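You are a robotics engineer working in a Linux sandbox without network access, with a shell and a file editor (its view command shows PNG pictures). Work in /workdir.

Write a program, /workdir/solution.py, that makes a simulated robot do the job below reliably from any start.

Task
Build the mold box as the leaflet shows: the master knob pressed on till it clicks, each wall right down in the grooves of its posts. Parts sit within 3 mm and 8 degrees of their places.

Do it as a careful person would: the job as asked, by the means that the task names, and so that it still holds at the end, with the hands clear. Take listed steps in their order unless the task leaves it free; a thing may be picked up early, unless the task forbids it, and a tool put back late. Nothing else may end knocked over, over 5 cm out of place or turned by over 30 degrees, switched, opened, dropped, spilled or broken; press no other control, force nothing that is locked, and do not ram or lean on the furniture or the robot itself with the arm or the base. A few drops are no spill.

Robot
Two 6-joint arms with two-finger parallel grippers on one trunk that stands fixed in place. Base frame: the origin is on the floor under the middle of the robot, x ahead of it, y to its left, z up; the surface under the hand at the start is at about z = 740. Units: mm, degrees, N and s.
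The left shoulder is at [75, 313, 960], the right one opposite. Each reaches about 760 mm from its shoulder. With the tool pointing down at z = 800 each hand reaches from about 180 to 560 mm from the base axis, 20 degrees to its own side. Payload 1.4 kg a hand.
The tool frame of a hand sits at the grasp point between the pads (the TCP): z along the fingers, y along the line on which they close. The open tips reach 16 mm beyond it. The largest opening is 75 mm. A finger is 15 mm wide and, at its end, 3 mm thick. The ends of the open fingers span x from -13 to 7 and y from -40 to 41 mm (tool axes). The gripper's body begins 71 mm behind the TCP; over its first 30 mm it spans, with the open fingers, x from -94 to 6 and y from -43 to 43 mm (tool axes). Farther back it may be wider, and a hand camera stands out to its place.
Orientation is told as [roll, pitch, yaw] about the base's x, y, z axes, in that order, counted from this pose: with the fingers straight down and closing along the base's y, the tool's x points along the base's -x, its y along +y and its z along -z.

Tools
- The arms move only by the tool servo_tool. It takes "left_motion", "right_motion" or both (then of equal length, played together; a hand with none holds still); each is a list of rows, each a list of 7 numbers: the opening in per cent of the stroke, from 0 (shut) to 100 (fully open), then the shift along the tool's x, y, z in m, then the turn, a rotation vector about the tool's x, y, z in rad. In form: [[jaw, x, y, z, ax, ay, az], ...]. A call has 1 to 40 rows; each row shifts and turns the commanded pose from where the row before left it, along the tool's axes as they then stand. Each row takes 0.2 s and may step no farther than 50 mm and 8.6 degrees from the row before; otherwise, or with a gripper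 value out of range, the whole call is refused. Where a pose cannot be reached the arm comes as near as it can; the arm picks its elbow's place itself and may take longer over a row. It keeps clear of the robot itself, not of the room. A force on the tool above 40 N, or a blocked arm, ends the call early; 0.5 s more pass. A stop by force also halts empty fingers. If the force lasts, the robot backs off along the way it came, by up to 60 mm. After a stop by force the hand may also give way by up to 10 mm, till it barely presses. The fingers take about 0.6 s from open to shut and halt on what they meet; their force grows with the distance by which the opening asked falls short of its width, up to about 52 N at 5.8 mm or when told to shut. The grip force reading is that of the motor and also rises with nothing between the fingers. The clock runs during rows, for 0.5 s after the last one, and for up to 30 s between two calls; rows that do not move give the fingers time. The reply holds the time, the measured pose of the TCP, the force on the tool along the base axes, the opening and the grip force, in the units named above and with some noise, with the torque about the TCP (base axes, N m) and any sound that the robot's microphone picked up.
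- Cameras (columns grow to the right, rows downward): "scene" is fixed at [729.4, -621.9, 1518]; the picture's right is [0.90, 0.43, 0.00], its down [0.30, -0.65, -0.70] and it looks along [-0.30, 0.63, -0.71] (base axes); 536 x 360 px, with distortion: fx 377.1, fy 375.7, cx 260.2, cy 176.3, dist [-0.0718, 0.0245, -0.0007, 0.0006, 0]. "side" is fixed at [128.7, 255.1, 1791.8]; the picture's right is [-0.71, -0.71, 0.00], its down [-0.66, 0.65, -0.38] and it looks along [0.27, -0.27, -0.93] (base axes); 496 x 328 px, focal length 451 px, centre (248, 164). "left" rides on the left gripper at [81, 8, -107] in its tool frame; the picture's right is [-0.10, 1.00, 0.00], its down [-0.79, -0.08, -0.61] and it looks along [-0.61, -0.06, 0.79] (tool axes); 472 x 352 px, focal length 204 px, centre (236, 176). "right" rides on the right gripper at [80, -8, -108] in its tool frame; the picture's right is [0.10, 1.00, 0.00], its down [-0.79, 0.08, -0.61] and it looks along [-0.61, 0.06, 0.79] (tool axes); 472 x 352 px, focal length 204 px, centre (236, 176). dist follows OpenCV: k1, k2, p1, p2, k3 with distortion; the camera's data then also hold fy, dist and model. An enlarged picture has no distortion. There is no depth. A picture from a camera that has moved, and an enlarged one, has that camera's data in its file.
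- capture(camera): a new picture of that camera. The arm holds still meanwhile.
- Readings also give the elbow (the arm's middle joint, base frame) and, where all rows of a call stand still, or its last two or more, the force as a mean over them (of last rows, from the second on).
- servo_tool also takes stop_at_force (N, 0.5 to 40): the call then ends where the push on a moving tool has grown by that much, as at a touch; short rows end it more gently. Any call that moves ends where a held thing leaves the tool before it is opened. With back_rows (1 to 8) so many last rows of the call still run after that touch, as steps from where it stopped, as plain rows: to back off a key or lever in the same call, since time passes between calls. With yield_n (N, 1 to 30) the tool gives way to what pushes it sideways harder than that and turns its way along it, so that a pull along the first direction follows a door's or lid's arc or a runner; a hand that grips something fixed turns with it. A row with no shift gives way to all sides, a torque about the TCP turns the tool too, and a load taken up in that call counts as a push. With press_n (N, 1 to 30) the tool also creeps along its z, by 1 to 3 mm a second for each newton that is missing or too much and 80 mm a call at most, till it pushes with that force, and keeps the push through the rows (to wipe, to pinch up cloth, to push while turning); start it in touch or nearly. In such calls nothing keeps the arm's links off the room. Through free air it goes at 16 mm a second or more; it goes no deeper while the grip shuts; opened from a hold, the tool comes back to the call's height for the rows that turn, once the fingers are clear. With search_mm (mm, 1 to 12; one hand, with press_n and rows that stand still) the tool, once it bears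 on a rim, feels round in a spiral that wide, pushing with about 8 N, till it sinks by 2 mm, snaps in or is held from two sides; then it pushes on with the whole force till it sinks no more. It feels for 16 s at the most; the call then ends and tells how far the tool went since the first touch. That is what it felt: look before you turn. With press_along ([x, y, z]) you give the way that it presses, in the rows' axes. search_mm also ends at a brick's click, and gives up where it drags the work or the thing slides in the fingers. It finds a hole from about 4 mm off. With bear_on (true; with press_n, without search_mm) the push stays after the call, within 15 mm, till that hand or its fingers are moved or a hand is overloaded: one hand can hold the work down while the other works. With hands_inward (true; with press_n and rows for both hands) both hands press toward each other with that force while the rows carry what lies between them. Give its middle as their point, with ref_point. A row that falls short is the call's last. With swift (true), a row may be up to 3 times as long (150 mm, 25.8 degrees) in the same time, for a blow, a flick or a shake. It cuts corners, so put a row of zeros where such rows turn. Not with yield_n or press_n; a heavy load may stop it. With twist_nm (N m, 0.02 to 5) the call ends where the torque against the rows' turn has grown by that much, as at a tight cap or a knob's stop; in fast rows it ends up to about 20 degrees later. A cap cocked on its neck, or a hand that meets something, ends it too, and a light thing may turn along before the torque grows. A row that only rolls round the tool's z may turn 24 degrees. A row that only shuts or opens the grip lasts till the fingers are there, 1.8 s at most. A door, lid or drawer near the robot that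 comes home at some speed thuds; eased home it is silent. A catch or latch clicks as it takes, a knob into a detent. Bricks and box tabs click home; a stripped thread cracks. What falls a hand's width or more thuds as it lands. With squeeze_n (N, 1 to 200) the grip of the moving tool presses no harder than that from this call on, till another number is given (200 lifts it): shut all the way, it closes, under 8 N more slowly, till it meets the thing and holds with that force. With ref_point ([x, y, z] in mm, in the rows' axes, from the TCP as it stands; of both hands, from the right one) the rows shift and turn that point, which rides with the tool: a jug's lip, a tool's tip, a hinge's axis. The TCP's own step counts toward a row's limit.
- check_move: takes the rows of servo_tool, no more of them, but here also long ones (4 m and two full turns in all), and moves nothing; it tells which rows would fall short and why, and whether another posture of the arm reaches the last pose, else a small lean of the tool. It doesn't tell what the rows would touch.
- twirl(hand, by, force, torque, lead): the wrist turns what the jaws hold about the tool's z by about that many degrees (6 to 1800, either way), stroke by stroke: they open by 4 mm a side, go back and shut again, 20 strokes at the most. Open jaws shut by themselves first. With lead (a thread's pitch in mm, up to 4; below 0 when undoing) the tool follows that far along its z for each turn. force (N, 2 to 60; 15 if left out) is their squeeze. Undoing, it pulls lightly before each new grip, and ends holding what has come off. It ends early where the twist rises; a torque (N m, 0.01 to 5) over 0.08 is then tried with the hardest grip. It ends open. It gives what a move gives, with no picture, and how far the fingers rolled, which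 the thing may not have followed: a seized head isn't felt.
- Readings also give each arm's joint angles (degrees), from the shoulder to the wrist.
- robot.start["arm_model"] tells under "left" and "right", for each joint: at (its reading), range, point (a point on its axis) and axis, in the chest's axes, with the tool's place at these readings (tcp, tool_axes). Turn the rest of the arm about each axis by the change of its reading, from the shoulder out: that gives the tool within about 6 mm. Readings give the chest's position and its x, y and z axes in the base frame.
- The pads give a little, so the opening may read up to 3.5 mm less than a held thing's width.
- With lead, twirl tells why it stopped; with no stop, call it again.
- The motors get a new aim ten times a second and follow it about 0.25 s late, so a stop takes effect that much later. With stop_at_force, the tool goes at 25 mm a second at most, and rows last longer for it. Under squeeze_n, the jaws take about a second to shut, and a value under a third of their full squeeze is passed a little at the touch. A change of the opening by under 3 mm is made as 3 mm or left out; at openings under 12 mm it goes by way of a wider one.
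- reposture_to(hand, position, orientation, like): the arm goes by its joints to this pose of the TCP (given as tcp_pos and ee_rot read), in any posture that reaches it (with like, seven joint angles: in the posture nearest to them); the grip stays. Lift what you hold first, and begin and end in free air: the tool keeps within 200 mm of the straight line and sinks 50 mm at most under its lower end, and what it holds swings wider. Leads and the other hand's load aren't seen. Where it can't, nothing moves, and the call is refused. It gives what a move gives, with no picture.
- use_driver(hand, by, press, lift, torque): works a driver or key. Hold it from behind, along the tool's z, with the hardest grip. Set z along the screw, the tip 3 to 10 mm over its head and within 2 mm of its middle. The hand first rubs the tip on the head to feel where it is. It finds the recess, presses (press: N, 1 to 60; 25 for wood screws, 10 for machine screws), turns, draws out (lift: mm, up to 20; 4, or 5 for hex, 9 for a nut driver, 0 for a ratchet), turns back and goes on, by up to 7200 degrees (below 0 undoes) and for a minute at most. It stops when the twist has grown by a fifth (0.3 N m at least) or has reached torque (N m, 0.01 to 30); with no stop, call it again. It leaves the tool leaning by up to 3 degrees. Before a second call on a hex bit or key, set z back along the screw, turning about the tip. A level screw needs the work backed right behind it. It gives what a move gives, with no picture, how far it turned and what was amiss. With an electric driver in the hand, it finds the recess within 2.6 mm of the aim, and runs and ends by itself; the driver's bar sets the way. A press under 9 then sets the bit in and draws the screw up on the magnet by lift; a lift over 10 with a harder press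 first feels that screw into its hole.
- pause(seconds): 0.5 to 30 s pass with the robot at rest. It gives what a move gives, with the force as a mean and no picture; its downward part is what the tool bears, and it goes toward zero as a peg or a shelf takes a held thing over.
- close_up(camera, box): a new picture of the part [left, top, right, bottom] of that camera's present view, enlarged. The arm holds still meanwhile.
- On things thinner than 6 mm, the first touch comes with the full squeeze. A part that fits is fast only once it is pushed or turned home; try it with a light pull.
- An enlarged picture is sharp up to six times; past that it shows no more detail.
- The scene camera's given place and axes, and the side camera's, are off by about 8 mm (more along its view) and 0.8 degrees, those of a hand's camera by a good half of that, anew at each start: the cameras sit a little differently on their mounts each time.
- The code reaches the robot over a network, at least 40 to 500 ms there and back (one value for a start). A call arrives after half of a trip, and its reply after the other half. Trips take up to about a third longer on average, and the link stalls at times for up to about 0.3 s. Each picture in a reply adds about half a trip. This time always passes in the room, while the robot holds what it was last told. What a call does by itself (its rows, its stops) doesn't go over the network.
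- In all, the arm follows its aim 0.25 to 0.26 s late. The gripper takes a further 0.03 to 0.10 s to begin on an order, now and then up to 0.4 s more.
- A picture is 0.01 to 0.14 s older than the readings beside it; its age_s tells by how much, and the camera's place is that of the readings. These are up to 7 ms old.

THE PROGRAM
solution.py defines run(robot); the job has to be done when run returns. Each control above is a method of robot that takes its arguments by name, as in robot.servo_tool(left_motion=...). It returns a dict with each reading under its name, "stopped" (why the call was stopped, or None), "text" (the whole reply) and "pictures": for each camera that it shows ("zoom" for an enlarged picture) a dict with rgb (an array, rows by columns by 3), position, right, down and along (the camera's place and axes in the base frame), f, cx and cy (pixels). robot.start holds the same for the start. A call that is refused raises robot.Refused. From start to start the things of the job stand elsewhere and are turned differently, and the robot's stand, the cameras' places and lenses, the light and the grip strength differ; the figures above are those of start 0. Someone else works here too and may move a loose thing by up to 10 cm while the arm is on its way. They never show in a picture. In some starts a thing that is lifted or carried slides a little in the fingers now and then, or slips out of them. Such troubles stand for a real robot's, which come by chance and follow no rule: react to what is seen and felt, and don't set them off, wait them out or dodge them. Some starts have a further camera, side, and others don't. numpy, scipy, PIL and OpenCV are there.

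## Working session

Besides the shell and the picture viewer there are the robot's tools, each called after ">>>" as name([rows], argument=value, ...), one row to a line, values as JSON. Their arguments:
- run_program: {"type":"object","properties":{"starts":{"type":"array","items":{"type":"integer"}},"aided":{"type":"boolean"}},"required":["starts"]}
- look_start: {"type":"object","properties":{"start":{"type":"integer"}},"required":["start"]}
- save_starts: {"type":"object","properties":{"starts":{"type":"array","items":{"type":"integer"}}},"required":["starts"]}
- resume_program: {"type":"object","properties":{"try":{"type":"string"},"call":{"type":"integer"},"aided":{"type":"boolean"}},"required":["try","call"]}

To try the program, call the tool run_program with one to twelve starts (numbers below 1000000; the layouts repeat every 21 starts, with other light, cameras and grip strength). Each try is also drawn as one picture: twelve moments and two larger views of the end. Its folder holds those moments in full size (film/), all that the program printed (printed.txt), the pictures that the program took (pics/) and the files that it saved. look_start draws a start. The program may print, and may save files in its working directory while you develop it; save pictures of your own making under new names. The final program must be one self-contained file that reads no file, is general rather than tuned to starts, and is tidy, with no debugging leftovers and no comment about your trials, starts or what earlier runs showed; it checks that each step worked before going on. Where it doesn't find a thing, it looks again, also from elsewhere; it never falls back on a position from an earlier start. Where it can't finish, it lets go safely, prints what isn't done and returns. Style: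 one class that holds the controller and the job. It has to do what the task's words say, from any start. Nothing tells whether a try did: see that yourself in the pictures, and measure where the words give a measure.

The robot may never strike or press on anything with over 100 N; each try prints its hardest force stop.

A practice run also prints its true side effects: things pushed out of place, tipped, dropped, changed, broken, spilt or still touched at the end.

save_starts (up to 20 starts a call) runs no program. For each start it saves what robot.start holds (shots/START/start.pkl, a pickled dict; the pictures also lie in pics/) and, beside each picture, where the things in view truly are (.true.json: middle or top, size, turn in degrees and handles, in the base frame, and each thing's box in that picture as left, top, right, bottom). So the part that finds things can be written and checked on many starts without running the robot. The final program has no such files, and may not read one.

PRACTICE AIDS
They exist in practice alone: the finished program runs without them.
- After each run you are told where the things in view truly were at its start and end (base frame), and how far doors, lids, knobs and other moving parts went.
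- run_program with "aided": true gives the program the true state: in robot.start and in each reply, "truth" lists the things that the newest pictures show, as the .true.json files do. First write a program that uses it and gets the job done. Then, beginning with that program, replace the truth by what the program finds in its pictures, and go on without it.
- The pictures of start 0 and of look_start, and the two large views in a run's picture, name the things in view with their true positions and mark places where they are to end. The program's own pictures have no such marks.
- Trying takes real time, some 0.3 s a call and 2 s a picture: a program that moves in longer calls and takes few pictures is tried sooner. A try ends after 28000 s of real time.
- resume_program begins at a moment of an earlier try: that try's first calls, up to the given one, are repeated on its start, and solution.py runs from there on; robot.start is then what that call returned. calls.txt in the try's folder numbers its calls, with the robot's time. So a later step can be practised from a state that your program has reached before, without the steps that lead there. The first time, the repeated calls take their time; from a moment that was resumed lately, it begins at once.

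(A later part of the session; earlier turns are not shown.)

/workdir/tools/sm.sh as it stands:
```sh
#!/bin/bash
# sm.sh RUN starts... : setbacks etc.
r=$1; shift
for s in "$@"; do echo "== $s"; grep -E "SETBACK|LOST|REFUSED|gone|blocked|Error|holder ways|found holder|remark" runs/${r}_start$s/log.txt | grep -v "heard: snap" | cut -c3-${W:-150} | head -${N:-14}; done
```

```bash
cd /workdir; cat src/f_see.py src/g_map.py src/h_plan.py
```

```text
    # -- Seeing -------------------------------------------------------------

    def look(self, arm, points=None):
        """A picture from a hand, enlarged about the points if any are given."""
        if points is None:
            picture = self.robot.capture(camera=arm.name)["pictures"][arm.name]
        else:
            frame = arm.frame._replace(pose=self.tool(arm) @ self.mount(arm))
            size = np.array(frame.tones.shape[1::-1], float)
            pixels = np.clip(project(frame, points), 0, size)
            half = size * np.clip((np.ptp(pixels, axis=0) / size).max(), 1 / 6, 1) / 2
            middle = np.clip((pixels.min(axis=0) + pixels.max(axis=0)) / 2, half, size - half)
            frame_box = [float(edge) for edge in np.r_[middle - half, middle + half]]
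            picture = self.robot.close_up(camera=arm.name, box=frame_box)["pictures"]["zoom"]
        return view_of(picture, self.tool(arm) @ self.mount(arm), arm.grey)

    def around(self, kind, pose, margin):
        return apply(pose, list(product(*zip(kind.low - margin, kind.high + margin))))

    def screens(self, arm, view, *without):
        """All that may hide something in a view, but for the things named."""
        shapes = []
        for hand in self.arms:
            tool = view.pose @ inverse(self.mount(arm)) if hand is arm else self.tool(hand)
            shapes.append(placed(hand_shape(self.opening(hand)), tool))
            if hand.held and hand.held not in without:
                shapes.append(placed(hand.held.kind.shape, tool @ hand.hold))
        return joined(shapes + [placed(kind.shape, pose) for kind, pose in self.obstacles(*without)])

    def sight_fingers(self, arm):
        """Finds how the camera sits on the hand, and what colour it gives the table."""
        picture = self.robot.capture(camera=arm.name)["pictures"][arm.name]["rgb"]
        rows, columns = picture.shape[:2]
        arm.grey = np.median(picture[:rows // 3, columns // 8:-columns // 8], axis=(0, 1))
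        hand = kind_of("hand", hand_shape(self.opening(arm)), "dark", (30, 130, 55), -30, probes=())
        view = self.look(arm, self.around(hand, self.tool(arm), 0))
        view = view._replace(pose=arm.frame.pose)
        fits = []
        for depth in (-12, -6, 0, 6, 12):
            pose = pose_of(view.pose[:3, 2] * depth)
            pose = shifted(pose, slide_to_match(view, hand.shape, pose, hand.colour, 40))
            fits.append(fit_shape([view], hand.shape, pose, believed(np.eye(4), 6, 0.3),
                                  spans=(12, 8, 5, 3, 2, 2), colour=hand.colour))
        fit = max(fits, key=merit_of)
        show("fingers", view, hand.shape, fit)  # DBG
        if fit.support < 0.6:
            return False
        arm.mount = inverse(fit.pose) @ arm.frame.pose
        return True

    def note_plate(self, arm, view, fit):
        """Learns from a sighting of the plate; returns the view from where it truly was taken."""
        angles = backward(arm.root, self.reading(arm))
        noise = 4 * np.linalg.inv(fit.information + believed(fit.pose, 50, 10)[1])
        self.sightings.append(SimpleNamespace(
            arm=self.arms.index(arm), angles=angles, torques=gravity_torques(arm.root, angles),
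            plate=inverse(view.pose) @ fit.pose, noise=noise + np.diag(MODEL_SPREAD ** 2)))
        log("plate", arm.name, round(fit.support, 2), fit.count, "miss", difference(fit.pose, self.plate.pose) * [1, 1, 1, 57.3, 57.3, 57.3], "sig", np.sqrt(np.diag(noise)) * [1, 1, 1, 57.3, 57.3, 57.3], level=1)  # DBG
        self.calibrate()
        return view._replace(pose=self.plate.pose @ inverse(fit.pose) @ view.pose)

    def find_plate(self, arm):
        """The first sighting of the plate by a hand."""
        wide = self.look(arm)
        screens = self.screens(arm, wide, self.plate)
        rests = [upright(UP * PLATE_HEIGHT, yaw) for yaw in range(-90, 90, 15)]
        tint = tint_of(wide, PLATE.colour)
        for _ in range(3):
            score, rough = sweep(wide, tint, PLATE, table_grid(8, 800), rests, screens)
            if score < 0.5:
                break
            blank(wide, tint, self.around(PLATE, rough, 0))
            guesses = [shifted(rest, rough[:3, 3] * [1, 1, 0] + UP * TABLE) for rest in rests]
            fit = best_fit(wide, PLATE, guesses, 30, 6, screens, 10)
            if fit.support > 0.5:
                view = self.look(arm, self.around(PLATE, fit.pose, 25))
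                fit = best_fit(view, PLATE, [fit.pose], 10, 4, screens, 6)
                show("first plate", view, PLATE.shape, fit, screens)  # DBG
            if fit.support > 0.7:
                if self.plate is None:
                    self.plate = self.add(PLATE, upright(np.r_[fit.pose[:2, 3], TABLE + PLATE_HEIGHT],
                                                         yaw_of(fit.pose)))
                if abs(wrapped(yaw_of(fit.pose) - yaw_of(self.plate.pose))) > 90:
                    fit = fit._replace(pose=fit.pose @ upright((0, 0, 0), 180))
                self.note_plate(arm, view, fit)
                return True
        return False

    def sight_plate(self, arm, rough=False):
        """A view of the plate from where it truly was taken, or None."""
        view = self.look(arm, self.around(PLATE, self.plate.pose, 25 if rough else 12))
        screens = self.screens(arm, view, self.plate)
        belief = believed(self.plate.pose, 4, 1)
        fit = fit_shape([view], PLATE.shape, self.plate.pose, belief, screens, (6, 4, 3, 2, 1.5))
        if rough or fit.support < 0.75:
            fit = max(fit, best_fit(view, PLATE, [self.plate.pose], 15, 3, screens, 30), key=merit_of)
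        show("plate", view, PLATE.shape, fit, screens)  # DBG
        return self.note_plate(arm, view, fit) if fit.support > 0.65 and fit.count > 40 else None

    def add(self, kind, pose, on=None):
        """Puts a thing on the map; its pose counts from the thing it is on, if any."""
        self.things.append(Thing(kind, pose, on))
        return self.things[-1]

    def forget(self, thing):
        self.things = [other for other in self.things if thing not in (other, other.on)]
        self.unchecked = [other for other in self.unchecked if other is not thing]

    def known(self, kind):
        return [thing for thing in self.things if thing.kind is kind]

    def viewpoint(self, arm, target, yaw, tilt, distance):
        """A tool pose, within reach or None, whose camera sees the target beside the fingers."""
        axes = tool_axes(yaw, tilt)
        ray = np.array([-0.3, 0, 0.954])
        pose = pose_of(target - axes @ (arm.mount[:3, 3] + distance * ray), axes)
        angles = self.angles_for(arm, pose)
        return pose if leeway(angles) > 2 and angles[2] > EASY_STRETCH - 0.14 else None

    def lookouts(self, arm):
        """Poses high over the near part of the table."""
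        poses = [pose_of((x, y * arm.side, z), tool_axes(-yaw * arm.side, tilt))
                 for x, y, z, yaw, tilt in ((400, 150, 1040, 15, 18), (430, 150, 1050, 15, 40),
                                            (340, 300, 990, 0, 3), (450, 330, 1040, 0, 25),
                                            (370, 60, 980, 35, 5), (400, 400, 1020, -25, 15))]
        return [pose for pose in poses if leeway(self.angles_for(arm, pose)) > 0]

    def heading(self, arm, spot):
        away = spot - arm.root[:3, 3]
        return np.degrees(np.arctan2(away[1], away[0]))

    def calibration_views(self, arm, count=7):
        """Views of the plate in postures as unlike each other as can be."""
        spot = self.plate.pose[:3, 3]
        poses = [self.viewpoint(arm, spot, self.heading(arm, spot) + turn, tilt, distance)
                 for turn, tilt, distance in product(range(-75, 76, 25), (5, 20, 35), (290, 340, 400))]
        poses = [self.tool(arm)] + [pose for pose in poses
                                    if pose is not None and pose[2, 3] > TABLE + 120]
        angles = backward(arm.root, np.array(poses))
        unlike = np.linalg.norm(angles[:, None] - angles, axis=2)
        chosen = [0]
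        for _ in range(count):
            chosen.append(unlike[chosen].min(axis=0).argmax())
        return [poses[index] for index in sorted(set(chosen) - {0})]

    def learn_arm(self, arm):
        """Calibrates an arm on the plate, from far and from near."""
        for pose in self.lookouts(arm):
            self.travel(arm, pose)
            if self.sight_fingers(arm) and self.find_plate(arm):
                break
        else:
            raise Setback(f"the {arm.name} hand does not see the plate")
        seen = 0
        for pose in self.calibration_views(arm):
            if self.way(arm, pose):
                self.travel(arm, pose)
                seen += self.sight_plate(arm, rough=True) is not None
        if seen < 2:
            raise Setback(f"the {arm.name} arm could not be calibrated")
        arm.learnt = True

    # -- Keeping the map ----------------------------------------------------

    def find_leaflet(self, arm, wide):
        """Maps the leaflet, and strikes off what were only its pictures of the parts."""
        screens = self.screens(arm, wide)
        rests = [upright((0, 0, 0), yaw) for yaw in range(-60, 61, 5)]
        score, rough = sweep(wide, tint_of(wide, LEAFLET.colour), LEAFLET, table_grid(12, 1000),
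                             rests, screens)
        if score > 0.7:
            fit = best_fit(wide, LEAFLET, [rough], (30, 30, 3), (0.7, 0.7, 10), screens, 20)
            show("leaflet", wide, LEAFLET.shape, fit, screens)  # DBG
            if fit.support > 0.6 and fit.count > 80:
                leaflet = self.add(LEAFLET, self.standing(fit.pose))
                for thing in self.known(HOLDER) + self.known(KNOB) + self.known(POST):
                    if (inverse(leaflet.pose) @ self.place_of(thing))[0, 3] > LEAFLET.low[0]:
                        self.forget(thing)

    def examine(self, arm, kind, guesses, mm, degrees, *without):
        """A close look at a thing on the table: its pose and whether its turn is sure, or None."""
        view = self.look(arm, self.around(kind, guesses[0], 10 + mm))
        screens = self.screens(arm, view, *without)
        reach = (mm + 8) * view.f / gap(view.pose, guesses[0])[0]
        fit = best_fit(view, kind, guesses, (mm, mm, min(mm, 6)), (0.7, 0.7, degrees), screens, reach)
        shown = shown_share(view, kind, fit.pose, screens) or 0.0
        show(f"{kind.name} {shown:.2f}", view, kind.shape, fit, screens)  # DBG
        if (fit.support < {KNOB: 0.5, POST: 0.6, HOLDER: 0.7}[kind] or fit.count < 30 or shown < 0.7
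                or abs(fit.pose[2, 3] - TABLE) > 18):
            return None
        pose = by_notches(view, fit.pose, screens) if kind is POST else fit.pose
        return (fit.pose, False) if pose is None else (pose, True)

    def standing(self, pose):
        return upright(np.r_[pose[:2, 3], TABLE], yaw_of(pose))

    def scan(self, arm):
        """Brings the map up to date with what a hand sees from where it is.

        Returns leads to what it could not make out: how likely each is, its kind and its place.
        """
        wide, leads = self.look(arm), []
        if self.missing(LEAFLET):
            self.find_leaflet(arm, wide)
        for kind in (HOLDER, KNOB, POST):
            tint = tint_of(wide, kind.colour)
            for thing in self.known(kind):
                pose = self.place_of(thing)
                shown = shown_share(wide, kind, pose, self.screens(arm, wide, thing), 8)
                if shown is not None and shown < 0.4 and not thing.on:
                    log("gone", kind.name, pose[:3, 3], shown)  # DBG
                    self.forget(thing)
                else:
                    blank(wide, tint, self.around(kind, pose, 6))
            leads += self.seek(arm, kind, wide, tint)
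        for holder in self.known(HOLDER):
            if any(map(self.missing, WALLS)) and self.framed(wide, HOLDER, holder.pose):
                self.fill_holder(arm, holder)
            leads += [(0.5, kind, holder.pose[:3, 3]) for kind in WALLS if self.missing(kind)][:1]
        return leads

    def framed(self, view, kind, pose):
        return in_frame(view, project(view, self.around(kind, pose, 0))).all()

    def seek(self, arm, kind, wide, tint):
        """Examines the likeliest spots for things of a kind; returns those left in doubt."""
        leads = []
        rests = [upright((0, 0, 0), yaw) for yaw in SEARCH_YAWS[kind]]
        while self.missing(kind) and len(leads) < 3:
            score, rough = sweep(wide, tint, kind, table_grid(8 if kind is HOLDER else 4, 850),
                                 rests if kind is HOLDER else rests[:1], self.screens(arm, wide))
            if score < 0.35:
                break
            pose, sure = self.examine(arm, kind, [shifted(rest, rough[:3, 3]) for rest in rests],
                                      30 if kind is HOLDER else 12, 10) or (rough, False)
            if sure and self.framed(wide, kind, pose):
                log("found", kind.name, pose[:3, 3], yaw_of(pose), round(score, 2))  # DBG
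                self.add(kind, self.standing(pose))
            else:
                leads.append((score, kind, rough[:3, 3]))
            blank(wide, tint, self.around(kind, pose if sure else rough, 3))
        return leads

    def fill_holder(self, arm, holder):
        """Finds which way round the holder stands, and which walls are in it."""
        self.things = [thing for thing in self.things if thing.on is not holder]
        view = self.look(arm, self.around(HOLDER, shifted(holder.pose, UP * 20), 25))
        screens = self.screens(arm, view, holder)
        ways = []
        for turn in (0, 180):
            pose = holder.pose @ upright((0, 0, 0), turn)
            pose = fit_shape([view], HOLDER.shape, pose, believed(pose, 4, 1), NOTHING, (6, 4, 2)).pose
            fits = []
            for y, kind in SLOTS:
                guess = pose @ pose_of((0, y, SLOT_FLOOR))
                fits.append(fit_shape([view], kind.shape, guess, believed(guess, 1, 1),
                                      joined([screens, placed(HOLDER.shape, pose)]), (3, 2)))
                show(f"in holder {turn}", view, kind.shape, fits[-1], screens)  # DBG
            ways.append((sum(max(merit_of(fit), 0) for fit in fits), turn, fits))
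        _, turn, fits = max(ways, key=lambda way: way[0])
        log("holder ways", [(round(w[0]), [round(float(f.support), 2) for f in w[2]]) for w in ways])  # DBG
        holder.pose = holder.pose @ upright((0, 0, 0), turn)
        for (y, kind), fit in sorted(zip(SLOTS, fits), key=lambda pair: -pair[1].support):
            if fit.support > 0.5 and self.missing(kind):
                self.add(kind, pose_of((0, y, SLOT_FLOOR)), holder)
        if any(map(self.missing, WALLS)) and max(fit.support for fit in fits) <= 0.5:
            self.forget(holder)

    def missing(self, kind):
        return len(self.known(kind)) < COUNTS[kind]

    def follow(self, kind, spot):
        """Looks at a spot from up to three sides, till a thing of the kind is made out there."""
        options = []
        for arm, turn, tilt, distance in product(self.arms, (0, 35, -35, 70, -70), (0, 15, 30), (270, 330)):
            yaw = self.heading(arm, spot) + turn
            pose = self.viewpoint(arm, spot, yaw, tilt, distance)
            if pose is not None:
                blocked = hidden(apply(pose, [arm.mount[:3, 3]]), spot + UP * 20, self.solids())[0]
                options.append((100 * blocked + tilt + abs(turn) / 3 + distance / 10, yaw, arm, pose))
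        tried = []
        for _, yaw, arm, pose in sorted(options, key=lambda option: option[0]):
            there = any(gap(thing.pose, pose_of(spot))[0] < 25 for thing in self.known(kind))
            if there or not self.missing(kind) or len(tried) == 3:
                return
            if all(abs(yaw - other) > 30 for other in tried):
                tried.append(yaw)
                self.travel(arm, pose)
                self.scan(arm)

    def survey(self):
        """Looks from one lookout after another, following up leads, till all is on the map."""
        for first in (0, 2, 4):
            leads = []
            for arm in self.arms[::-1]:
                for pose in self.lookouts(arm)[first:first + 2][::-1]:
                    if any(map(self.missing, COUNTS)):
                        self.travel(arm, pose)
                        leads += self.scan(arm)
            for _, kind, spot in sorted(leads, key=lambda lead: -lead[0])[:6]:
                self.follow(kind, spot)

    # -- Planning -----------------------------------------------------------

    def strain(self, arm, tools):
        """What speaks against each tool pose, and the way down to it; infinite out of reach."""
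        raised = np.array([tools, tools + pose_of(UP * STAND_OFF) - np.eye(4)])
        angles = backward(arm.root, raised) - arm.errors[:6] - arm.errors[6:12] * USUAL_TORQUES
        free = leeway(angles).min(axis=0)
        stretch = np.degrees(EASY_STRETCH - angles[..., 2].min(axis=0))
        camera = tools[:, :3, :3] @ arm.mount[:3, 3]
        steepness = np.degrees(np.arcsin(camera[:, 2] / np.linalg.norm(camera, axis=1)))
        cost = ((np.maximum(18 - free, 0) / 10) ** 2 + (np.maximum(stretch + 5, 0) / 7) ** 2
                + ((steepness - 35) / 30) ** 2)
        return np.where(free > 2, cost, np.inf)

    def grasp_costs(self, kind, poses, obstacles, spare):
        """The cost of each grasp by each arm, for each pose of a part, the jaws spare mm wider."""
        grasps = GRASPS[kind]
        tools = (poses[:, None] @ grasps.poses).reshape(-1, 4, 4)
        widths = np.tile(grasps.widths, len(poses))
        costs = np.array([self.strain(arm, tools) for arm in self.arms])
        for width in np.unique(widths):
            rows = np.flatnonzero(np.isfinite(costs).any(axis=0) & (widths == width))
            room = self.room(tools[rows], min(width + spare, FULL_OPENING), obstacles)
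            costs[:, rows] += np.where(room > 1, (np.maximum(8 - room, 0) / 4) ** 2, np.inf)
        return costs.reshape(2, len(poses), -1).transpose(1, 0, 2) + grasps.drawbacks / 2

    def blindness(self, kind, pose, thing):
        """By arm and grasp, the cost of a part at a pose being hidden from the hand's camera."""
        tools, solids = pose @ GRASPS[kind].poses, self.solids(thing)
        costs = np.zeros((2, len(tools)))
        for (index, arm), height in product(enumerate(self.arms), (0, STAND_OFF)):
            eyes = tools[:, :3, :3] @ arm.mount[:3, 3] + tools[:, :3, 3] + UP * height
            for point in apply(pose, kind.probes[0][::3]):
                costs[index] += 0.4 * hidden(eyes, point, solids)
        return costs

    def pick_costs(self, thing):
        """The cost of taking a thing, by lean, arm and grasp; more where it was missed before."""
        kind, pose = thing.kind, self.place_of(thing)
        leans, drawbacks = map(np.array, zip(*LEANS[:len(LEANS) if kind in WALLS else 1]))
        costs = self.grasp_costs(kind, pose @ leans, self.obstacles(thing), PICK_SPARE)
        if kind not in WALLS:
            costs += self.blindness(kind, pose, thing)
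        return costs + drawbacks[:, None, None] + self.mistrust(kind, pose)

    def mistrust(self, kind, pose):
        """By arm and grasp, the cost of trying again what did not work with a part at a pose."""
        tools = pose @ GRASPS[kind].poses
        costs = np.zeros((2, len(tools)))
        for index, tool in self.misses:
            alike = np.sum(tools[:, :3, :3] * tool[:3, :3], axis=(1, 2)) > 2.85
            costs[index] += 2 * alike * (np.linalg.norm(tools[:, :3, 3] - tool[:3, 3], axis=1) < 25)
        return costs

    def room(self, tools, opening, obstacles):
        """How much room the hand has at each pose and on its way down to it."""
        fingers, body = hand_points(opening)
        room = np.full(len(tools), np.inf)
        for points, margin, heights in ((body, 4, (0,)), (fingers, 0, (0, 20))):
            for height in heights:
                free = room > 0
                raised = tools[free] + pose_of(UP * height) - np.eye(4)
                nearest = self.clearance(points, raised, obstacles, 8 + margin)
                room[free] = np.minimum(room[free], nearest - margin)
        return room

    def stages(self, obstacles):
        """Upright poses on free spots of the table, where a part can be taken anew."""
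        x, y = np.meshgrid(np.arange(330, 520, 30), np.arange(-360, 361, 30))
        spots = np.c_[x.ravel(), y.ravel(), np.full(x.size, TABLE)]
        room = np.full(len(spots), 120.0)
        for kind, pose in obstacles:
            local = apply(inverse(pose), spots)[:, :2]
            outside = np.maximum(np.maximum(kind.low[:2] - local, local - kind.high[:2]), 0)
            room = np.minimum(room, np.linalg.norm(outside, axis=1))
        chosen = [spots[np.argmax(room - 0.15 * np.hypot(spots[:, 0] - 400, spots[:, 1] - y))]
                  for y in (-180, 0, 180)]
        return np.array([upright(spot, yaw) for spot in np.unique(chosen, axis=0)
                         for yaw in range(0, 360, 30)])

    def goals(self, site, thing=None):
        """Where a part that is bound for a site may go next."""
        kind, obstacles = site.kind, self.obstacles(thing)
        seats = self.plate.pose @ site.poses
        direct = self.grasp_costs(kind, seats, obstacles, RELEASE_SPARE)
        direct += [self.mistrust(kind, seat) for seat in seats]
        if kind is POST:
            direct += self.blindness(kind, seats[0], thing)
        goals = [Goal(seat, np.eye(4), costs) for seat, costs in zip(seats, direct)]
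        if kind in WALLS:
            for seat, (lean, drawback) in product(seats, LEANS[1:]):
                entered = shifted(seat, UP * (site.entry - TIPPED_DEPTH)) @ lean
                costs = self.grasp_costs(kind, entered[None], obstacles, RELEASE_SPARE)
                goals.append(Goal(seat, lean, costs[0] + 2 * drawback))
            return goals
        stages = self.stages(obstacles)
        staged = self.grasp_costs(kind, stages, obstacles, PICK_SPARE)
        staged += [self.mistrust(kind, stage) for stage in stages]
        onward = (staged + direct.min(axis=0)).min(axis=(1, 2)) + REGRASP_COST
        return goals + [Goal(seat, np.eye(4), costs + more)
                        for seat, costs, more in zip(stages, staged, onward)]

    def plan(self, step):
        """Matches the loose parts to the empty sites; returns the best move for a site of the step."""
        kind = step[0].kind
        sites = [site for other in STEPS for site in other
                 if site.kind is kind and not self.occupant(site)]
        loose = [thing for thing in self.known(kind) if thing.on is not self.plate]
        if not loose:
            raise Setback(f"no {kind.name} is to be seen")
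        picks = np.array([self.pick_costs(thing).min(axis=0) for thing in loose])
        onward = np.array([np.min([goal.costs for goal in self.goals(site)], axis=0) for site in sites])
        costs = picks[:, None] + onward
        due = np.array([any(site is other for other in step) for site in sites])
        table = np.minimum(costs.min(axis=(2, 3)), 1e3) * np.where(due, 1.1, 1) - 2e3 * due
        row, column = min(zip(*linear_sum_assignment(table)), key=table.__getitem__)
        arm, grasp = np.unravel_index(costs[row, column].argmin(), picks.shape[1:])
        log("plan", kind.name, costs[row, column].min(), self.arms[arm].name, grasp)  # DBG
        if np.isinf(costs[row, column, arm, grasp]):
            self.forget(loose[row].on or loose[row])
            raise Setback(f"no {kind.name} can be reached")
        return self.arms[arm], loose[row], grasp, sites[column]

    def occupant(self, site):
        for thing in self.known(site.kind):
            if thing.on is self.plate and gap(thing.pose, site.poses[0])[0] < 10:
                return thing
        return None
```

```bash
cd /workdir; cat src/i_hand.py src/j_pick.py src/z_run.py
```

```text
    # -- Fine moves ---------------------------------------------------------

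    def aim_for(self, arm, pose, force=(0, 0, 0), point=(0, 0, 0)):
        """The aim that holds the tool at a true pose while it bears on a point with a force."""
        _, points, axes = forward(arm.root, backward(arm.root, pose))
        torques = np.cross(axes, point - points) @ force / 1000
        angles = self.angles_for(arm, pose) + arm.lead + torques / STIFFNESS
        return forward(arm.root, limited(angles))[0]

    def come_down(self, arm, pose, afresh=False):
        """Comes to a true pose with every joint turning the way it will go on downwards.

        Friction then holds each joint back alike every time, and the lead that makes up for
        it is learnt.
        """
        angles = self.angles_for(arm, pose)
        way = angles - self.angles_for(arm, shifted(pose, UP * 15))
        way[[0, 4, 5]] = 4 * DEAD_BAND[[0, 4, 5]]
        if afresh:
            arm.lead = np.clip(way / 3, -DEAD_BAND, DEAD_BAND)
        above, *rest = [forward(arm.root, limited(angles + arm.lead - share * way))[0]
                        for share in (1, 0.7, 0.4, 0.15, 0, 0)]
        self.send(arm, line(arm.root, arm.aim, above, 20.0, 5.0) + [above] + rest)
        miss = angles - backward(arm.root, self.reading(arm))
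        log("come", difference(self.tool(arm), pose) * [1, 1, 1, 57.3, 57.3, 57.3], np.degrees(arm.lead), level=1)  # DBG
        if gap(self.tool(arm), pose)[0] > 15:
            raise Setback(f"the {arm.name} hand met something")
        arm.lead = arm.lead + (0.6 if afresh else 0.35) * miss

    def settle(self, arm, pose, within, afresh=False):
        for attempt in range(3):
            self.come_down(arm, pose, afresh and attempt == 0)
            miss = difference(self.tool(arm), pose)
            if np.linalg.norm(miss[:3] * [1, 1, 0.4]) < within:
                break

    def relax(self, arm):
        """Takes the load off whatever the hand bears on."""
        self.send(arm, [self.aim_for(arm, self.tool(arm))] * 2)

    def rise(self, arm, height):
        """Goes straight up."""
        start = self.tool(arm)
        angles = self.angles_for(arm, start)
        way = self.angles_for(arm, shifted(start, UP * 10)) - angles
        lead = backward(arm.root, arm.aim) - angles
        arm.lead = np.where(np.abs(way) > 0.002, np.sign(way) * DEAD_BAND, lead)
        steps = [step for step in (2, 6, 12, 20, 35, 50, 70) if step < height] + [height]
        self.send(arm, [self.aim_for(arm, shifted(start, UP * step)) for step in steps])
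        log("rise", difference(self.tool(arm), start) * [1, 1, 1, 57.3, 57.3, 57.3], level=1)  # DBG

    # -- Taking a part ------------------------------------------------------

    def assembly(self, base, *without):
        """A thing and all that stands on it: the things, and their joint shape."""
        without += tuple(arm.held for arm in self.arms)
        parts = [thing for thing in self.things if thing.on is base and thing not in without]
        shape = joined([base.kind.shape] + [placed(part.kind.shape, part.pose) for part in parts])
        return [base] + parts, shape

    def sight_holder(self, arm, holder, pose, mm):
        things, shape = self.assembly(holder)
        view = self.look(arm, self.around(HOLDER, shifted(pose, UP * 20), 15 + mm))
        screens = self.screens(arm, view, *things)
        reach = 1.5 * mm * view.f / gap(view.pose, pose)[0]
        rough = best_fit(view, HOLDER, [pose], (mm, mm, 2), (0.5, 0.5, mm / 2), screens, reach).pose
        fit = max((fit_shape([view], shape, guess, believed(guess, (5, 5, 2), (0.5, 0.5, 2)), screens,
                             (10, 6, 4, 3, 2, 1.5)) for guess in (pose, rough)), key=merit_of)
        show("holder", view, shape, fit, screens)  # DBG
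        return fit.pose if fit.support > 0.55 and fit.count > 60 else None

    def sight_part(self, arm, thing, pose, reaches):
        """Where a loose part is, as a hand near it sees it, or None.

        It is sought within each of the reaches in turn. The map is put right.
        """
        kind, base = thing.kind, thing.on or thing
        for mm in reaches:
            if thing.on:
                seen = self.sight_holder(arm, base, pose @ inverse(thing.pose), mm)
            else:
                turns = {POST: (0, 90, 180, 270), KNOB: (0, 15, -15)}[kind]
                seen, sure = self.examine(arm, kind, [pose @ upright((0, 0, 0), turn) for turn in turns],
                                          mm, 8, thing) or (None, False)
                if seen is not None and (kind is KNOB or not sure):
                    turn = 0 if kind is KNOB else wrapped(yaw_of(seen) - yaw_of(pose), 90)
                    seen = upright(seen[:3, 3], yaw_of(pose) + turn)
            if seen is not None:
                base.pose, seen = self.standing(seen), upright(seen[:3, 3], yaw_of(seen))
                log("part", kind.name, mm, difference(seen @ thing.pose if thing.on else seen, pose) * [1, 1, 1, 57.3, 57.3, 57.3])  # DBG
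                return seen @ thing.pose if thing.on else seen
        return None

    def sight_neighbours(self, arm, thing, tool):
        """Looks again at the loose parts that a hand at a pose would come near."""
        points = apply(tool, np.vstack(hand_points(arm.jaw)))
        for other in self.known(KNOB) + self.known(POST):
            room = clearances(points, placed(other.kind.shape, other.pose).solids).min()
            if other is not thing and not other.on and room < 30:
                self.sight_part(arm, other, other.pose, (12,))

    def find_again(self, arm, thing, pose, reaches):
        pose = self.sight_part(arm, thing, pose, reaches)
        if pose is None:
            self.forget(thing.on or thing)
            self.scan(arm)
            raise Setback(f"the {thing.kind.name} is not where it was")
        return pose

    def fit_held(self, arm, views, tool, screens):
        """Fits the part in a hand, which may have slid down or swung between the pads."""
        kind, down = arm.held.kind, -tool[2, :3] * [1, 0, 1]
        best = Fit(tool @ arm.hold, np.zeros((6, 6)), 0.0, 0)
        for swing, slid in product((0, 7, -7, 14, -14), (0, 3, -3, 6, 9, 12, 15, 18, 22, -7)):
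            hold = pose_of(down * slid, rotation([0, np.radians(swing), 0])) @ squared(arm.hold, kind)
            for turn in (0, 15, -15) if kind is KNOB else (0,):
                guess = tool @ hold @ upright((0, 0, 0), turn)
                fit = fit_shape(views, kind.shape, guess, believed_held(guess, tool, kind), screens,
                                (10, 6, 4, 3, 2, 2))
                best = max(best, fit, key=lambda fit: fit.support * (fit.count > 30))
            if best.support > 0.78:
                break
        return best

    def holding(self, arm):
        return abs(self.opening(arm) + 1 - GRASPS[arm.held.kind].widths[arm.grasp]) < 2.2

    def feasible(self, arm, thing, grasp, lean):
        """Whether a grasp still serves to take a thing and to put it down."""
        index = self.arms.index(arm)
        onward = min(goal.costs[index, grasp] for goal in self.goals(arm.site, thing))
        return np.isfinite(self.pick_costs(thing)[lean, index, grasp] + onward)

    def pick(self, arm, thing, grasp):
        kind, index = thing.kind, self.arms.index(arm)
        lean = self.pick_costs(thing)[:, index, grasp].argmin()
        hand = LEANS[lean][0] @ GRASPS[kind].poses[grasp]
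        arm.jaw = min(GRASPS[kind].widths[grasp] + PICK_SPARE, FULL_OPENING)
        expected = self.place_of(thing)
        self.misses.append((index, expected @ hand))
        self.travel(arm, shifted(expected @ hand, UP * STAND_OFF))
        pose = self.find_again(arm, thing, expected, (10, 30))
        self.sight_neighbours(arm, thing, pose @ hand)
        self.scan(arm)
        if (thing not in self.things or max(gap(pose, expected) / np.array([20, 12])) > 1
                or not self.feasible(arm, thing, grasp, lean)):
            self.misses.pop()
            raise Setback(f"the {kind.name} cannot be taken as planned")
        self.come_down(arm, shifted(pose @ hand, UP * 30), afresh=True)
        self.settle(arm, pose @ hand, 1.5)
        expected, pose = pose, self.find_again(arm, thing, pose, (3, 10))
        if max(gap(pose, expected) / np.array([8, 12])) > 1 or not self.feasible(arm, thing, grasp, lean):
            raise Setback(f"the {kind.name} has been moved")
        if max(gap(self.tool(arm), pose @ hand)) > 2.0:
            self.settle(arm, pose @ hand, 1.5)
        self.set_jaw(arm, 0)
        log("grip", self.opening(arm), self.reply[arm.name + "_grasp_force"], difference(self.tool(arm), pose @ hand)[:3])  # DBG
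        arm.held, arm.hold, arm.grasp = thing, squared(inverse(self.tool(arm)) @ pose, kind), grasp
        if not self.holding(arm):
            raise Setback(f"the {kind.name} was missed")
        self.misses.pop()
        self.rise(arm, STAND_OFF)

    # -- The job ------------------------------------------------------------

    def recover(self):
        """Brings both hands into free air; a part lost over its site may have fallen into place."""
        for arm in self.arms:
            if arm.held and not self.holding(arm):
                log("LOST", arm.held.kind.name, self.tool(arm)[:3, 3], self.opening(arm))  # DBG
                if gap(self.tool(arm) @ arm.hold, self.plate.pose @ arm.site.poses[0])[0] < 70:
                    self.leave_on_site(arm)
                else:
                    self.forget(arm.held)
                    self.let_go(arm)
            if self.tool(arm)[2, 3] < TABLE + 110:
                self.rise(arm, STAND_OFF)

    def empty_sites(self):
        """The empty sites of the first step that has any."""
        steps = ([site for site in step if not self.occupant(site)] for step in STEPS)
        return next(filter(None, steps), [])

    def progress(self):
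        return sum(thing.on is self.plate for thing in self.things) if self.plate else 0

    def advance(self):
        """Does the next thing that is due."""
        for arm in self.arms:
            if not arm.learnt:
                return self.learn_arm(arm)
            if arm.held:
                return self.place(arm)
        if self.unchecked:
            self.check(self.unchecked[0])
        elif self.empty_sites():
            self.survey()
            arm, thing, grasp, arm.site = self.plan(self.empty_sites())
            self.pick(arm, thing, grasp)
        else:
            self.overlook(0)
            self.unchecked = self.known(POST) + self.known(LONG_WALL) + self.known(SHORT_WALL)
            self.inspected = True

    def left_undone(self):
        """What remains to be done, in words."""
        empty = [site for step in STEPS for site in step if not self.occupant(site)]
        return ([f"a {site.kind.name} is not in its place" for site in empty]
                + [f"a {thing.kind.name} is not seen to be right down" for thing in self.unchecked])

    def lay_aside(self, arm):
        """Puts what a hand holds on a free spot of the table."""
        obstacles = self.obstacles()
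        stages = self.stages(obstacles)
        costs = self.grasp_costs(arm.held.kind, stages, obstacles, RELEASE_SPARE)
        arm.lean = np.eye(4)
        costs += [self.mistrust(arm.held.kind, stage) for stage in stages]
        stage = stages[costs[:, self.arms.index(arm), arm.grasp].argmin()]
        self.misses.append((self.arms.index(arm), stage @ GRASPS[arm.held.kind].poses[arm.grasp]))
        self.set_down(arm, stage)

    def withdraw(self, arm):
        """Leaves a hand empty and clear of the work."""
        for attempt in range(4):
            try:
                self.recover()
                if arm.held and attempt < 3:
                    self.lay_aside(arm)
                elif arm.held:
                    self.let_go(arm)
                return self.park(arm)
            except (Setback, self.robot.Refused) as setback:
                print(f"While withdrawing, {setback}.")

    def build(self):
        wear, setback = Counter(), None
        while (self.left_undone() or not self.inspected) and wear[self.progress()] < PATIENCE:
            wear[self.progress()] += SETBACK_WEAR if setback else 1
            try:
                if setback:
                    self.recover()
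                checkpoint(self)  # DBG
                self.advance()
                setback = None
            except (Setback, self.robot.Refused) as error:
                setback = str(error)
                log("SETBACK", setback)  # DBG
        print("wear", [wear[n] for n in range(10)])  # DBG
        for arm in self.arms:
            self.withdraw(arm)
        if self.left_undone():
            print(f"Not done: {'; '.join(self.left_undone())}. Last setback: {setback}.")
        else:
            print("The mold box is built.")


def run(robot):
    MoldBox(robot).build()
```

```bash
cd /workdir; cat src/k_place.py; tools/sm.sh 035 120 | tail -40
```

```text
    # -- Seeing the work on the plate ---------------------------------------

    def watch(self, arm, seat, entry):
        """Brings the other hand to where it sees a part's entry from the side."""
        watcher, kind = self.other(arm), arm.held.kind
        target = shifted(seat, UP * entry)
        tool = self.carrying(arm, target)
        limbs = [limb for z in (0, 40, -entry) for limb in self.limbs(arm, shifted(tool, UP * z))]
        screens = joined([placed(hand_shape(self.opening(arm)), tool)]
                         + [placed(thing.shape, pose) for thing, pose in self.obstacles() + limbs[1:3]
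                            if thing not in WALLS])
        corners = apply(target, [(x * kind.high[0], 0, z) for x in (-0.8, 0.8) for z in (2, 15)])
        points, options = np.vstack(hand_points(FULL_OPENING)), []
        for yaw, tilt, distance in product(range(-150, 151, 15), (0, 15, 30, 45), (270, 330, 400)):
            pose = self.viewpoint(watcher, target[:3, 3], yaw, tilt, distance)
            if pose is not None:
                eye = apply(pose, watcher.mount[:3, 3])
                facing = abs((eye - target[:3, 3]) @ tool[:3, 1]) / distance
                room = self.clearance(points, pose[None], self.obstacles() + limbs, 70)[0]
                if room > 35:
                    options.append((facing + room / 200 - distance / 1000
                                    - hidden(corners, eye, screens.solids).mean(), pose))
        log("watch", len(options), max([o[0] for o in options] + [-9]))  # DBG
        for _, pose in sorted(options, key=lambda option: -option[0])[:5]:
            if self.way(watcher, pose):
                return self.fly(watcher, pose)

    def sight_site(self, points, *without):
        """The hands' views of the points, each camera placed by the plate and what stands on it."""
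        things, shape = self.assembly(self.plate, *without)
        views = {}
        for arm in self.arms:
            if np.linalg.norm(apply(self.tool(arm), arm.mount[:3, 3]) - points.mean(axis=0)) > 450:
                continue
            view = self.look(arm, points)
            screens = self.screens(arm, view, *things)
            fit = fit_shape([view], shape, self.plate.pose, believed(self.plate.pose, 3, 0.4),
                            screens, (8, 5, 3, 2, 1.5))
            if fit.support < 0.6:
                fit = max(fit, fit_shape([view], shape, self.plate.pose,
                                         believed(self.plate.pose, 6, 0.6), screens,
                                         (24, 16, 10, 6, 4, 3, 2, 1.5)), key=merit_of)
            show("site", view, shape, fit, screens)  # DBG
            log("site", arm.name, difference(fit.pose, self.plate.pose) * [1, 1, 1, 57.3, 57.3, 57.3], round(fit.support, 2), fit.count, level=1)  # DBG
            if fit.support > 0.5 and fit.count > 60:
                views[arm.name] = view._replace(pose=self.plate.pose @ inverse(fit.pose) @ view.pose)
        return views

    def seen_tool(self, arm, views):
        """Where a tool is by its camera's view of the plate."""
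        if arm.name not in views:
            raise Setback(f"the {arm.name} hand does not see the plate")
        return views[arm.name].pose @ inverse(self.mount(arm))

    def sight_held(self, arm):
        """Where the part in a hand truly is over the plate."""
        thing = arm.held
        views = self.sight_site(self.around(thing.kind, shifted(self.tool(arm) @ arm.hold, UP * -15), 25))
        tool = self.seen_tool(arm, views)
        screens = self.screens(arm, views[arm.name], thing)
        fit = self.fit_held(arm, list(views.values()), tool, screens)
        for view in views.values(): show("both", view, thing.kind.shape, fit, screens)  # DBG
        log("both", difference(inverse(tool) @ fit.pose, arm.hold) * [1, 1, 1, 57.3, 57.3, 57.3], difference(inverse(tool) @ fit.pose, squared(inverse(tool) @ fit.pose, thing.kind))[[1, 3, 5]] * [1, 57.3, 57.3], round(fit.support, 2), fit.count, len(views))  # DBG
        if fit.support < 0.55:
            raise Setback(f"the {thing.kind.name} in the hand is not seen well")
        arm.hold = inverse(tool) @ fit.pose
        return fit.pose

    def feel_seat(self, arm, seat):
        """The seat, where the readings of the arm that holds its part would have it."""
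        pose = self.sight_held(arm)
        if arm.held.kind is KNOB:
            seat = upright(seat[:3, 3], yaw_of(pose))
        log("over", difference(inverse(seat) @ pose, np.eye(4)) * [1, 1, 1, 57.3, 57.3, 57.3])  # DBG
        return self.tool(arm) @ arm.hold @ inverse(pose) @ seat

    def height_seen(self, thing):
        """How high a part on the plate stands over its seat, or None if it is not seen there."""
        kind, seat = thing.kind, self.place_of(thing)
        views = list(self.sight_site(self.around(kind, seat, 25), thing).values())
        screens = joined([placed(hand_shape(self.opening(arm)), self.tool(arm)) for arm in self.arms]
                         + [placed(other.shape, pose) for other, pose in self.obstacles(thing)])
        guesses = [shifted(seat, UP * z) for z in (0, 4, 8, 12, 18, 25, 32, 40)]
        fit = max((fit_shape(views, kind.shape, guess, believed(guess, (1, 1, 3), 1.5), screens,
                             (6, 4, 3, 2, 2)) for guess in guesses), key=merit_of)
        shown = any((shown_share(view, kind, fit.pose, screens) or 0) > 0.35 for view in views)
        for view in views: show("left", view, kind.shape, fit, screens)  # DBG
        log("stands", kind.name, difference(fit.pose, seat) * [1, 1, 1, 57.3, 57.3, 57.3], round(fit.support, 2), fit.count, len(views), shown)  # DBG
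        return fit.pose[2, 3] - seat[2, 3] if shown and fit.support > 0.4 and fit.count > 50 else None

    # -- Putting a part in its place ----------------------------------------

    def offset(self, arm, seat):
        """Where the held part's foot is, counted from a seat."""
        return (inverse(seat) @ self.tool(arm) @ arm.hold)[:3, 3]

    def carrying(self, arm, pose):
        """The tool's pose that puts the held part at a pose, tipped as it is to be."""
        return pose @ arm.lean @ inverse(arm.hold)

    def line_up(self, arm, seat, height):
        """Brings the held part to a height over its seat; returns the seat as the arm feels it."""
        felt = self.feel_seat(arm, seat)
        for attempt in range(3):
            goal = self.carrying(arm, shifted(felt, UP * height))
            self.come_down(arm, goal, afresh=attempt == 0)
            self.come_down(arm, goal)
            felt = self.feel_seat(arm, seat)
            if max(gap(self.carrying(arm, shifted(felt, UP * height)), goal)) < 2:
                break
        self.come_down(arm, self.carrying(arm, shifted(felt, UP * height)))
        return felt

    def bear(self, arm, seat, places, forces=((0, 0, 0),)):
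        """Takes the held part's foot through places, or has it push with forces.

        These count from the seat, as does the place where the foot ends.
        """
        self.send(arm, [self.aim_for(arm, self.carrying(arm, seat @ pose_of(place)),
                                     seat[:3, :3] @ force, apply(seat, place))
                        for place in places for force in np.array(forces, float)])
        log("bear", np.array(places[-1]), np.array(forces[-1]), self.offset(arm, seat), self.reply[arm.name + "_contact_force"])  # DBG
        return self.offset(arm, seat)

    def lower(self, arm, seat, top, bottom):
        heights = np.linspace(top, bottom, int(abs(top - bottom) / 2.5) + 2)[1:]
        return self.bear(arm, seat, heights[:, None] * UP)

    def enter(self, arm, seat, entry):
        """Lets the part down onto its rim, and slides it about there till it sinks."""
        now = self.lower(arm, seat, entry + 5, entry - 4)
        free = np.array([arm.held.kind not in WALLS or abs(now[0]) > 1.5, 1, 0])
        push, swell = 0.0, np.sin(np.linspace(0, np.pi, 13))[1:, None]
        for attempt in range(10):
            if now[2] < entry - 3.5 or np.hypot(*now[:2]) > 7:
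                break
            target = np.array([np.cos(2.4 * attempt), np.sin(2.4 * attempt), 0]) * attempt / 8
            way = (target - now) * free
            distance, before = np.linalg.norm(way), now
            now = self.bear(arm, seat, [target * free + UP * (entry - 1)],
                            swell * way / distance * push - 2.5 * UP)
            short = (now - before) @ way / distance < distance + 0.5
            push = max(push + (0.3 if short else -0.15), 1.0)

    def slide_down(self, arm, seat):
        """Slides a part that has entered down as far as it goes, with a wiggle at the end."""
        height, before = self.offset(arm, seat)[2], np.inf
        while 2 < height < before - 3:
            height, before = self.lower(arm, seat, height, max(height - 12, -1))[2], height
        turns = np.linspace(0, 4 * np.pi, 17)
        swell = np.sin(turns / 4)[:, None]
        self.bear(arm, seat, [UP * height], swell * np.c_[np.cos(turns), np.sin(turns), [-6] * 17])

    def snap_on(self, arm, seat):
        """Presses the knob harder and harder till it clicks, leaning the push as the arm bears it best."""
        outward = (seat[:3, 3] - arm.root[:3, 3]) * [1, 1, 0]
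        way = seat[:3, :3].T @ (0.4 * outward / np.linalg.norm(outward) - UP)
        force = 0.0
        try:
            while not self.snapped and force < 45:
                forces = np.linspace(force, max(force + 3, 12), 5)[1:]
                force = forces[-1]
                self.bear(arm, seat, [(0, 0, 0)], forces[:, None] * way)
            self.bear(arm, seat, [(0, 0, 0)], np.linspace(force, 0, 7)[1:, None] * way)
        except Setback:
            if not self.snapped:
                raise
        return self.snapped

    def insert(self, arm, site, seat):
        """Brings the held part right down on its seat; a tipped wall, well into its grooves."""
        kind = arm.held.kind
        for _ in range(4):
            self.snapped = False
            self.enter(arm, self.line_up(arm, seat, site.entry + 5), site.entry)
            for attempt in range(4):
                felt = self.feel_seat(arm, seat)
                foot = self.offset(arm, felt)
                if attempt == 0 and (foot[2] > site.entry - 2.5 or np.hypot(*foot[:2]) > 3.5):
                    break
                if kind is KNOB and foot[2] < 3.5:
                    if self.snap_on(arm, felt):
                        return
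                    break
                if lean_of(arm.lean) > 0:
                    self.lower(arm, felt, foot[2], min(foot[2], site.entry - TIPPED_DEPTH))
                    return
                if 0 < attempt and foot[2] < SEATED * attempt:
                    return
                self.slide_down(arm, felt)
            log("blocked", foot)  # DBG
            self.relax(arm)
            self.rise(arm, site.entry + 20 - foot[2])
        raise Setback(f"the {kind.name} does not go in")

    def let_go(self, arm):
        self.relax(arm)
        self.set_jaw(arm, self.opening(arm) + RELEASE_SPARE + 1)
        arm.held, arm.lean = None, np.eye(4)
        self.rise(arm, STAND_OFF)

    def set_down(self, arm, seat):
        """Stands the held part on the table."""
        thing, goal = arm.held, seat @ inverse(arm.hold)
        self.travel(arm, shifted(goal, UP * 25))
        self.settle(arm, shifted(goal, UP * 6), 1.5, afresh=True)
        self.send(arm, [self.aim_for(arm, shifted(goal, UP * z)) for z in (3, 0, -2, -4)])
        thing.pose, thing.on = seat, None
        self.let_go(arm)

    def place(self, arm):
        """Puts the held part on its site, or on the table to be taken anew."""
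        thing, site, index = arm.held, arm.site, self.arms.index(arm)
        seat, arm.lean, _ = min(self.goals(site, thing), key=lambda goal: goal.costs[index, arm.grasp])
        log("goal", thing.kind.name, seat[:3, 3], lean_of(arm.lean), _[index, arm.grasp])  # DBG
        self.misses.append((index, seat @ GRASPS[thing.kind].poses[arm.grasp]))
        if seat[2, 3] == TABLE:
            self.set_down(arm, seat)
        else:
            self.mount_part(arm, site, seat)
        self.misses.pop()

    def mount_part(self, arm, site, seat):
        thing = arm.held
        if thing.kind is KNOB:
            seat = seat @ upright((0, 0, 0), yaw_of(GRASPS[KNOB].poses[arm.grasp] @ arm.hold))
        self.travel(arm, self.carrying(arm, shifted(seat, UP * (site.entry + 25))))
        self.watch(arm, seat, site.entry)
        self.insert(arm, site, seat)
        self.leave_on_site(arm)

    def leave_on_site(self, arm):
        """Maps the hand's part on its site, to be checked there, and lets go."""
        thing, pose = arm.held, inverse(self.plate.pose) @ self.tool(arm) @ arm.hold
        thing.pose = upright((0, 0, 0), yaw_of(pose)) if thing.kind is KNOB else arm.site.poses[0]
        thing.on = self.plate
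        self.unchecked.append(thing)
        self.let_go(arm)

    # -- Checking the work --------------------------------------------------

    def overlook(self, count):
        """Brings a hand to one of the views of the plate, a different one for each count."""
        spot = self.plate.pose[:3, 3] + UP * 25
        views = [(arm, self.viewpoint(arm, spot, self.heading(arm, spot) + turn, tilt, 300))
                 for (turn, tilt), arm in product(((0, 35), (45, 35), (-45, 35), (0, 15)), self.arms)]
        views = [(arm, pose) for arm, pose in views if pose is not None]
        self.travel(*views[count % len(views)])

    def tamp(self, thing, height):
        """Presses a part down with the tips of the shut fingers; returns how high it then stands."""
        seat, top = self.place_of(thing), UP * thing.kind.high[2]
        ways = list(product((45, 70, 90, 110, 135, -45, -70, -90, -110, -135), range(0, 50, 5)))
        hands = np.array([pose_of(top, tool_axes(*way)) @ pose_of(-UP * FINGERTIP) for way in ways])
        free = self.room(seat @ hands, 0.0, self.obstacles(thing)) > 0
        costs = np.array([self.strain(arm, seat @ hands) + [tilt / 8 for _, tilt in ways]
                          for arm in self.arms]) + np.where(free, 0, np.inf)
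        index, way = np.unravel_index(costs.argmin(), costs.shape)
        if np.isinf(costs[index, way]):
            raise Setback(f"the top of the {thing.kind.name} cannot be reached")
        arm = self.arms[index]
        arm.hold, arm.jaw = inverse(hands[way]), 0.0
        self.travel(arm, self.carrying(arm, shifted(seat, UP * (height + 30))))
        tool = self.seen_tool(arm, self.sight_site(self.around(thing.kind, seat, 40), thing))
        felt = self.tool(arm) @ inverse(tool) @ seat
        self.settle(arm, self.carrying(arm, shifted(felt, UP * (height + 8))), 1.0, afresh=True)
        self.slide_down(arm, felt)
        height = self.offset(arm, felt)[2]
        self.relax(arm)
        self.rise(arm, STAND_OFF)
        return height

    def check(self, thing):
        """Makes sure that a part stands right down on its seat, and presses it home if need be."""
        sightings = 0
        for count in range(1, 5):
            height = self.height_seen(thing)
            if height is not None:
                sightings += 1
                if height < FLUSH or sightings > 1 and abs(self.tamp(thing, height)) < FLUSH:
                    return self.unchecked.remove(thing)
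            self.overlook(count)
        if not sightings:
            self.forget(thing)
        raise Setback(f"the {thing.kind.name} is not right down in its place")
== 120
[15] SETBACK test drop
[15] LOST long wall [472.09  73.14 827.77] 0.0
[32] SETBACK test drop
[32] LOST short wall [400.18  61.2  857.58] 0.0
[45] holder ways [(11, [0.08, 0.07, 0.07, 0.72]), (0, [0.3, 0.09, 0.01, 0.06])]
[51] holder ways [(5, [0.34, 0.04, 0.09, 0.63]), (0, [0.27, 0.02, 0.02, 0.44])]
[54] holder ways [(14, [0.27, 0.27, 0.07, 0.75]), (0, [0.26, 0.03, 0.22, 0.3])]
[59] holder ways [(10, [0.37, 0.04, 0.09, 0.75]), (0, [0.29, 0.04, 0.03, 0.39])]
[62] holder ways [(11, [0.27, 0.27, 0.06, 0.69]), (0, [0.28, 0.03, 0.2, 0.3])]
[67] holder ways [(6, [0.33, 0.04, 0.09, 0.66]), (12, [0.31, 0.04, 0.03, 0.64])]
[70] holder ways [(0, [0.26, 0.03, 0.21, 0.3]), (10, [0.27, 0.27, 0.06, 0.67])]
[75] holder ways [(6, [0.33, 0.04, 0.09, 0.66]), (0, [0.28, 0.02, 0.03, 0.38])]
[78] holder ways [(9, [0.27, 0.27, 0.05, 0.66]), (0, [0.22, 0.03, 0.2, 0.3])]
[83] holder ways [(1, [0.02, 0.02, 0.07, 0.55]), (0, [0.09, 0.06, 0.06, 0.03])]
```

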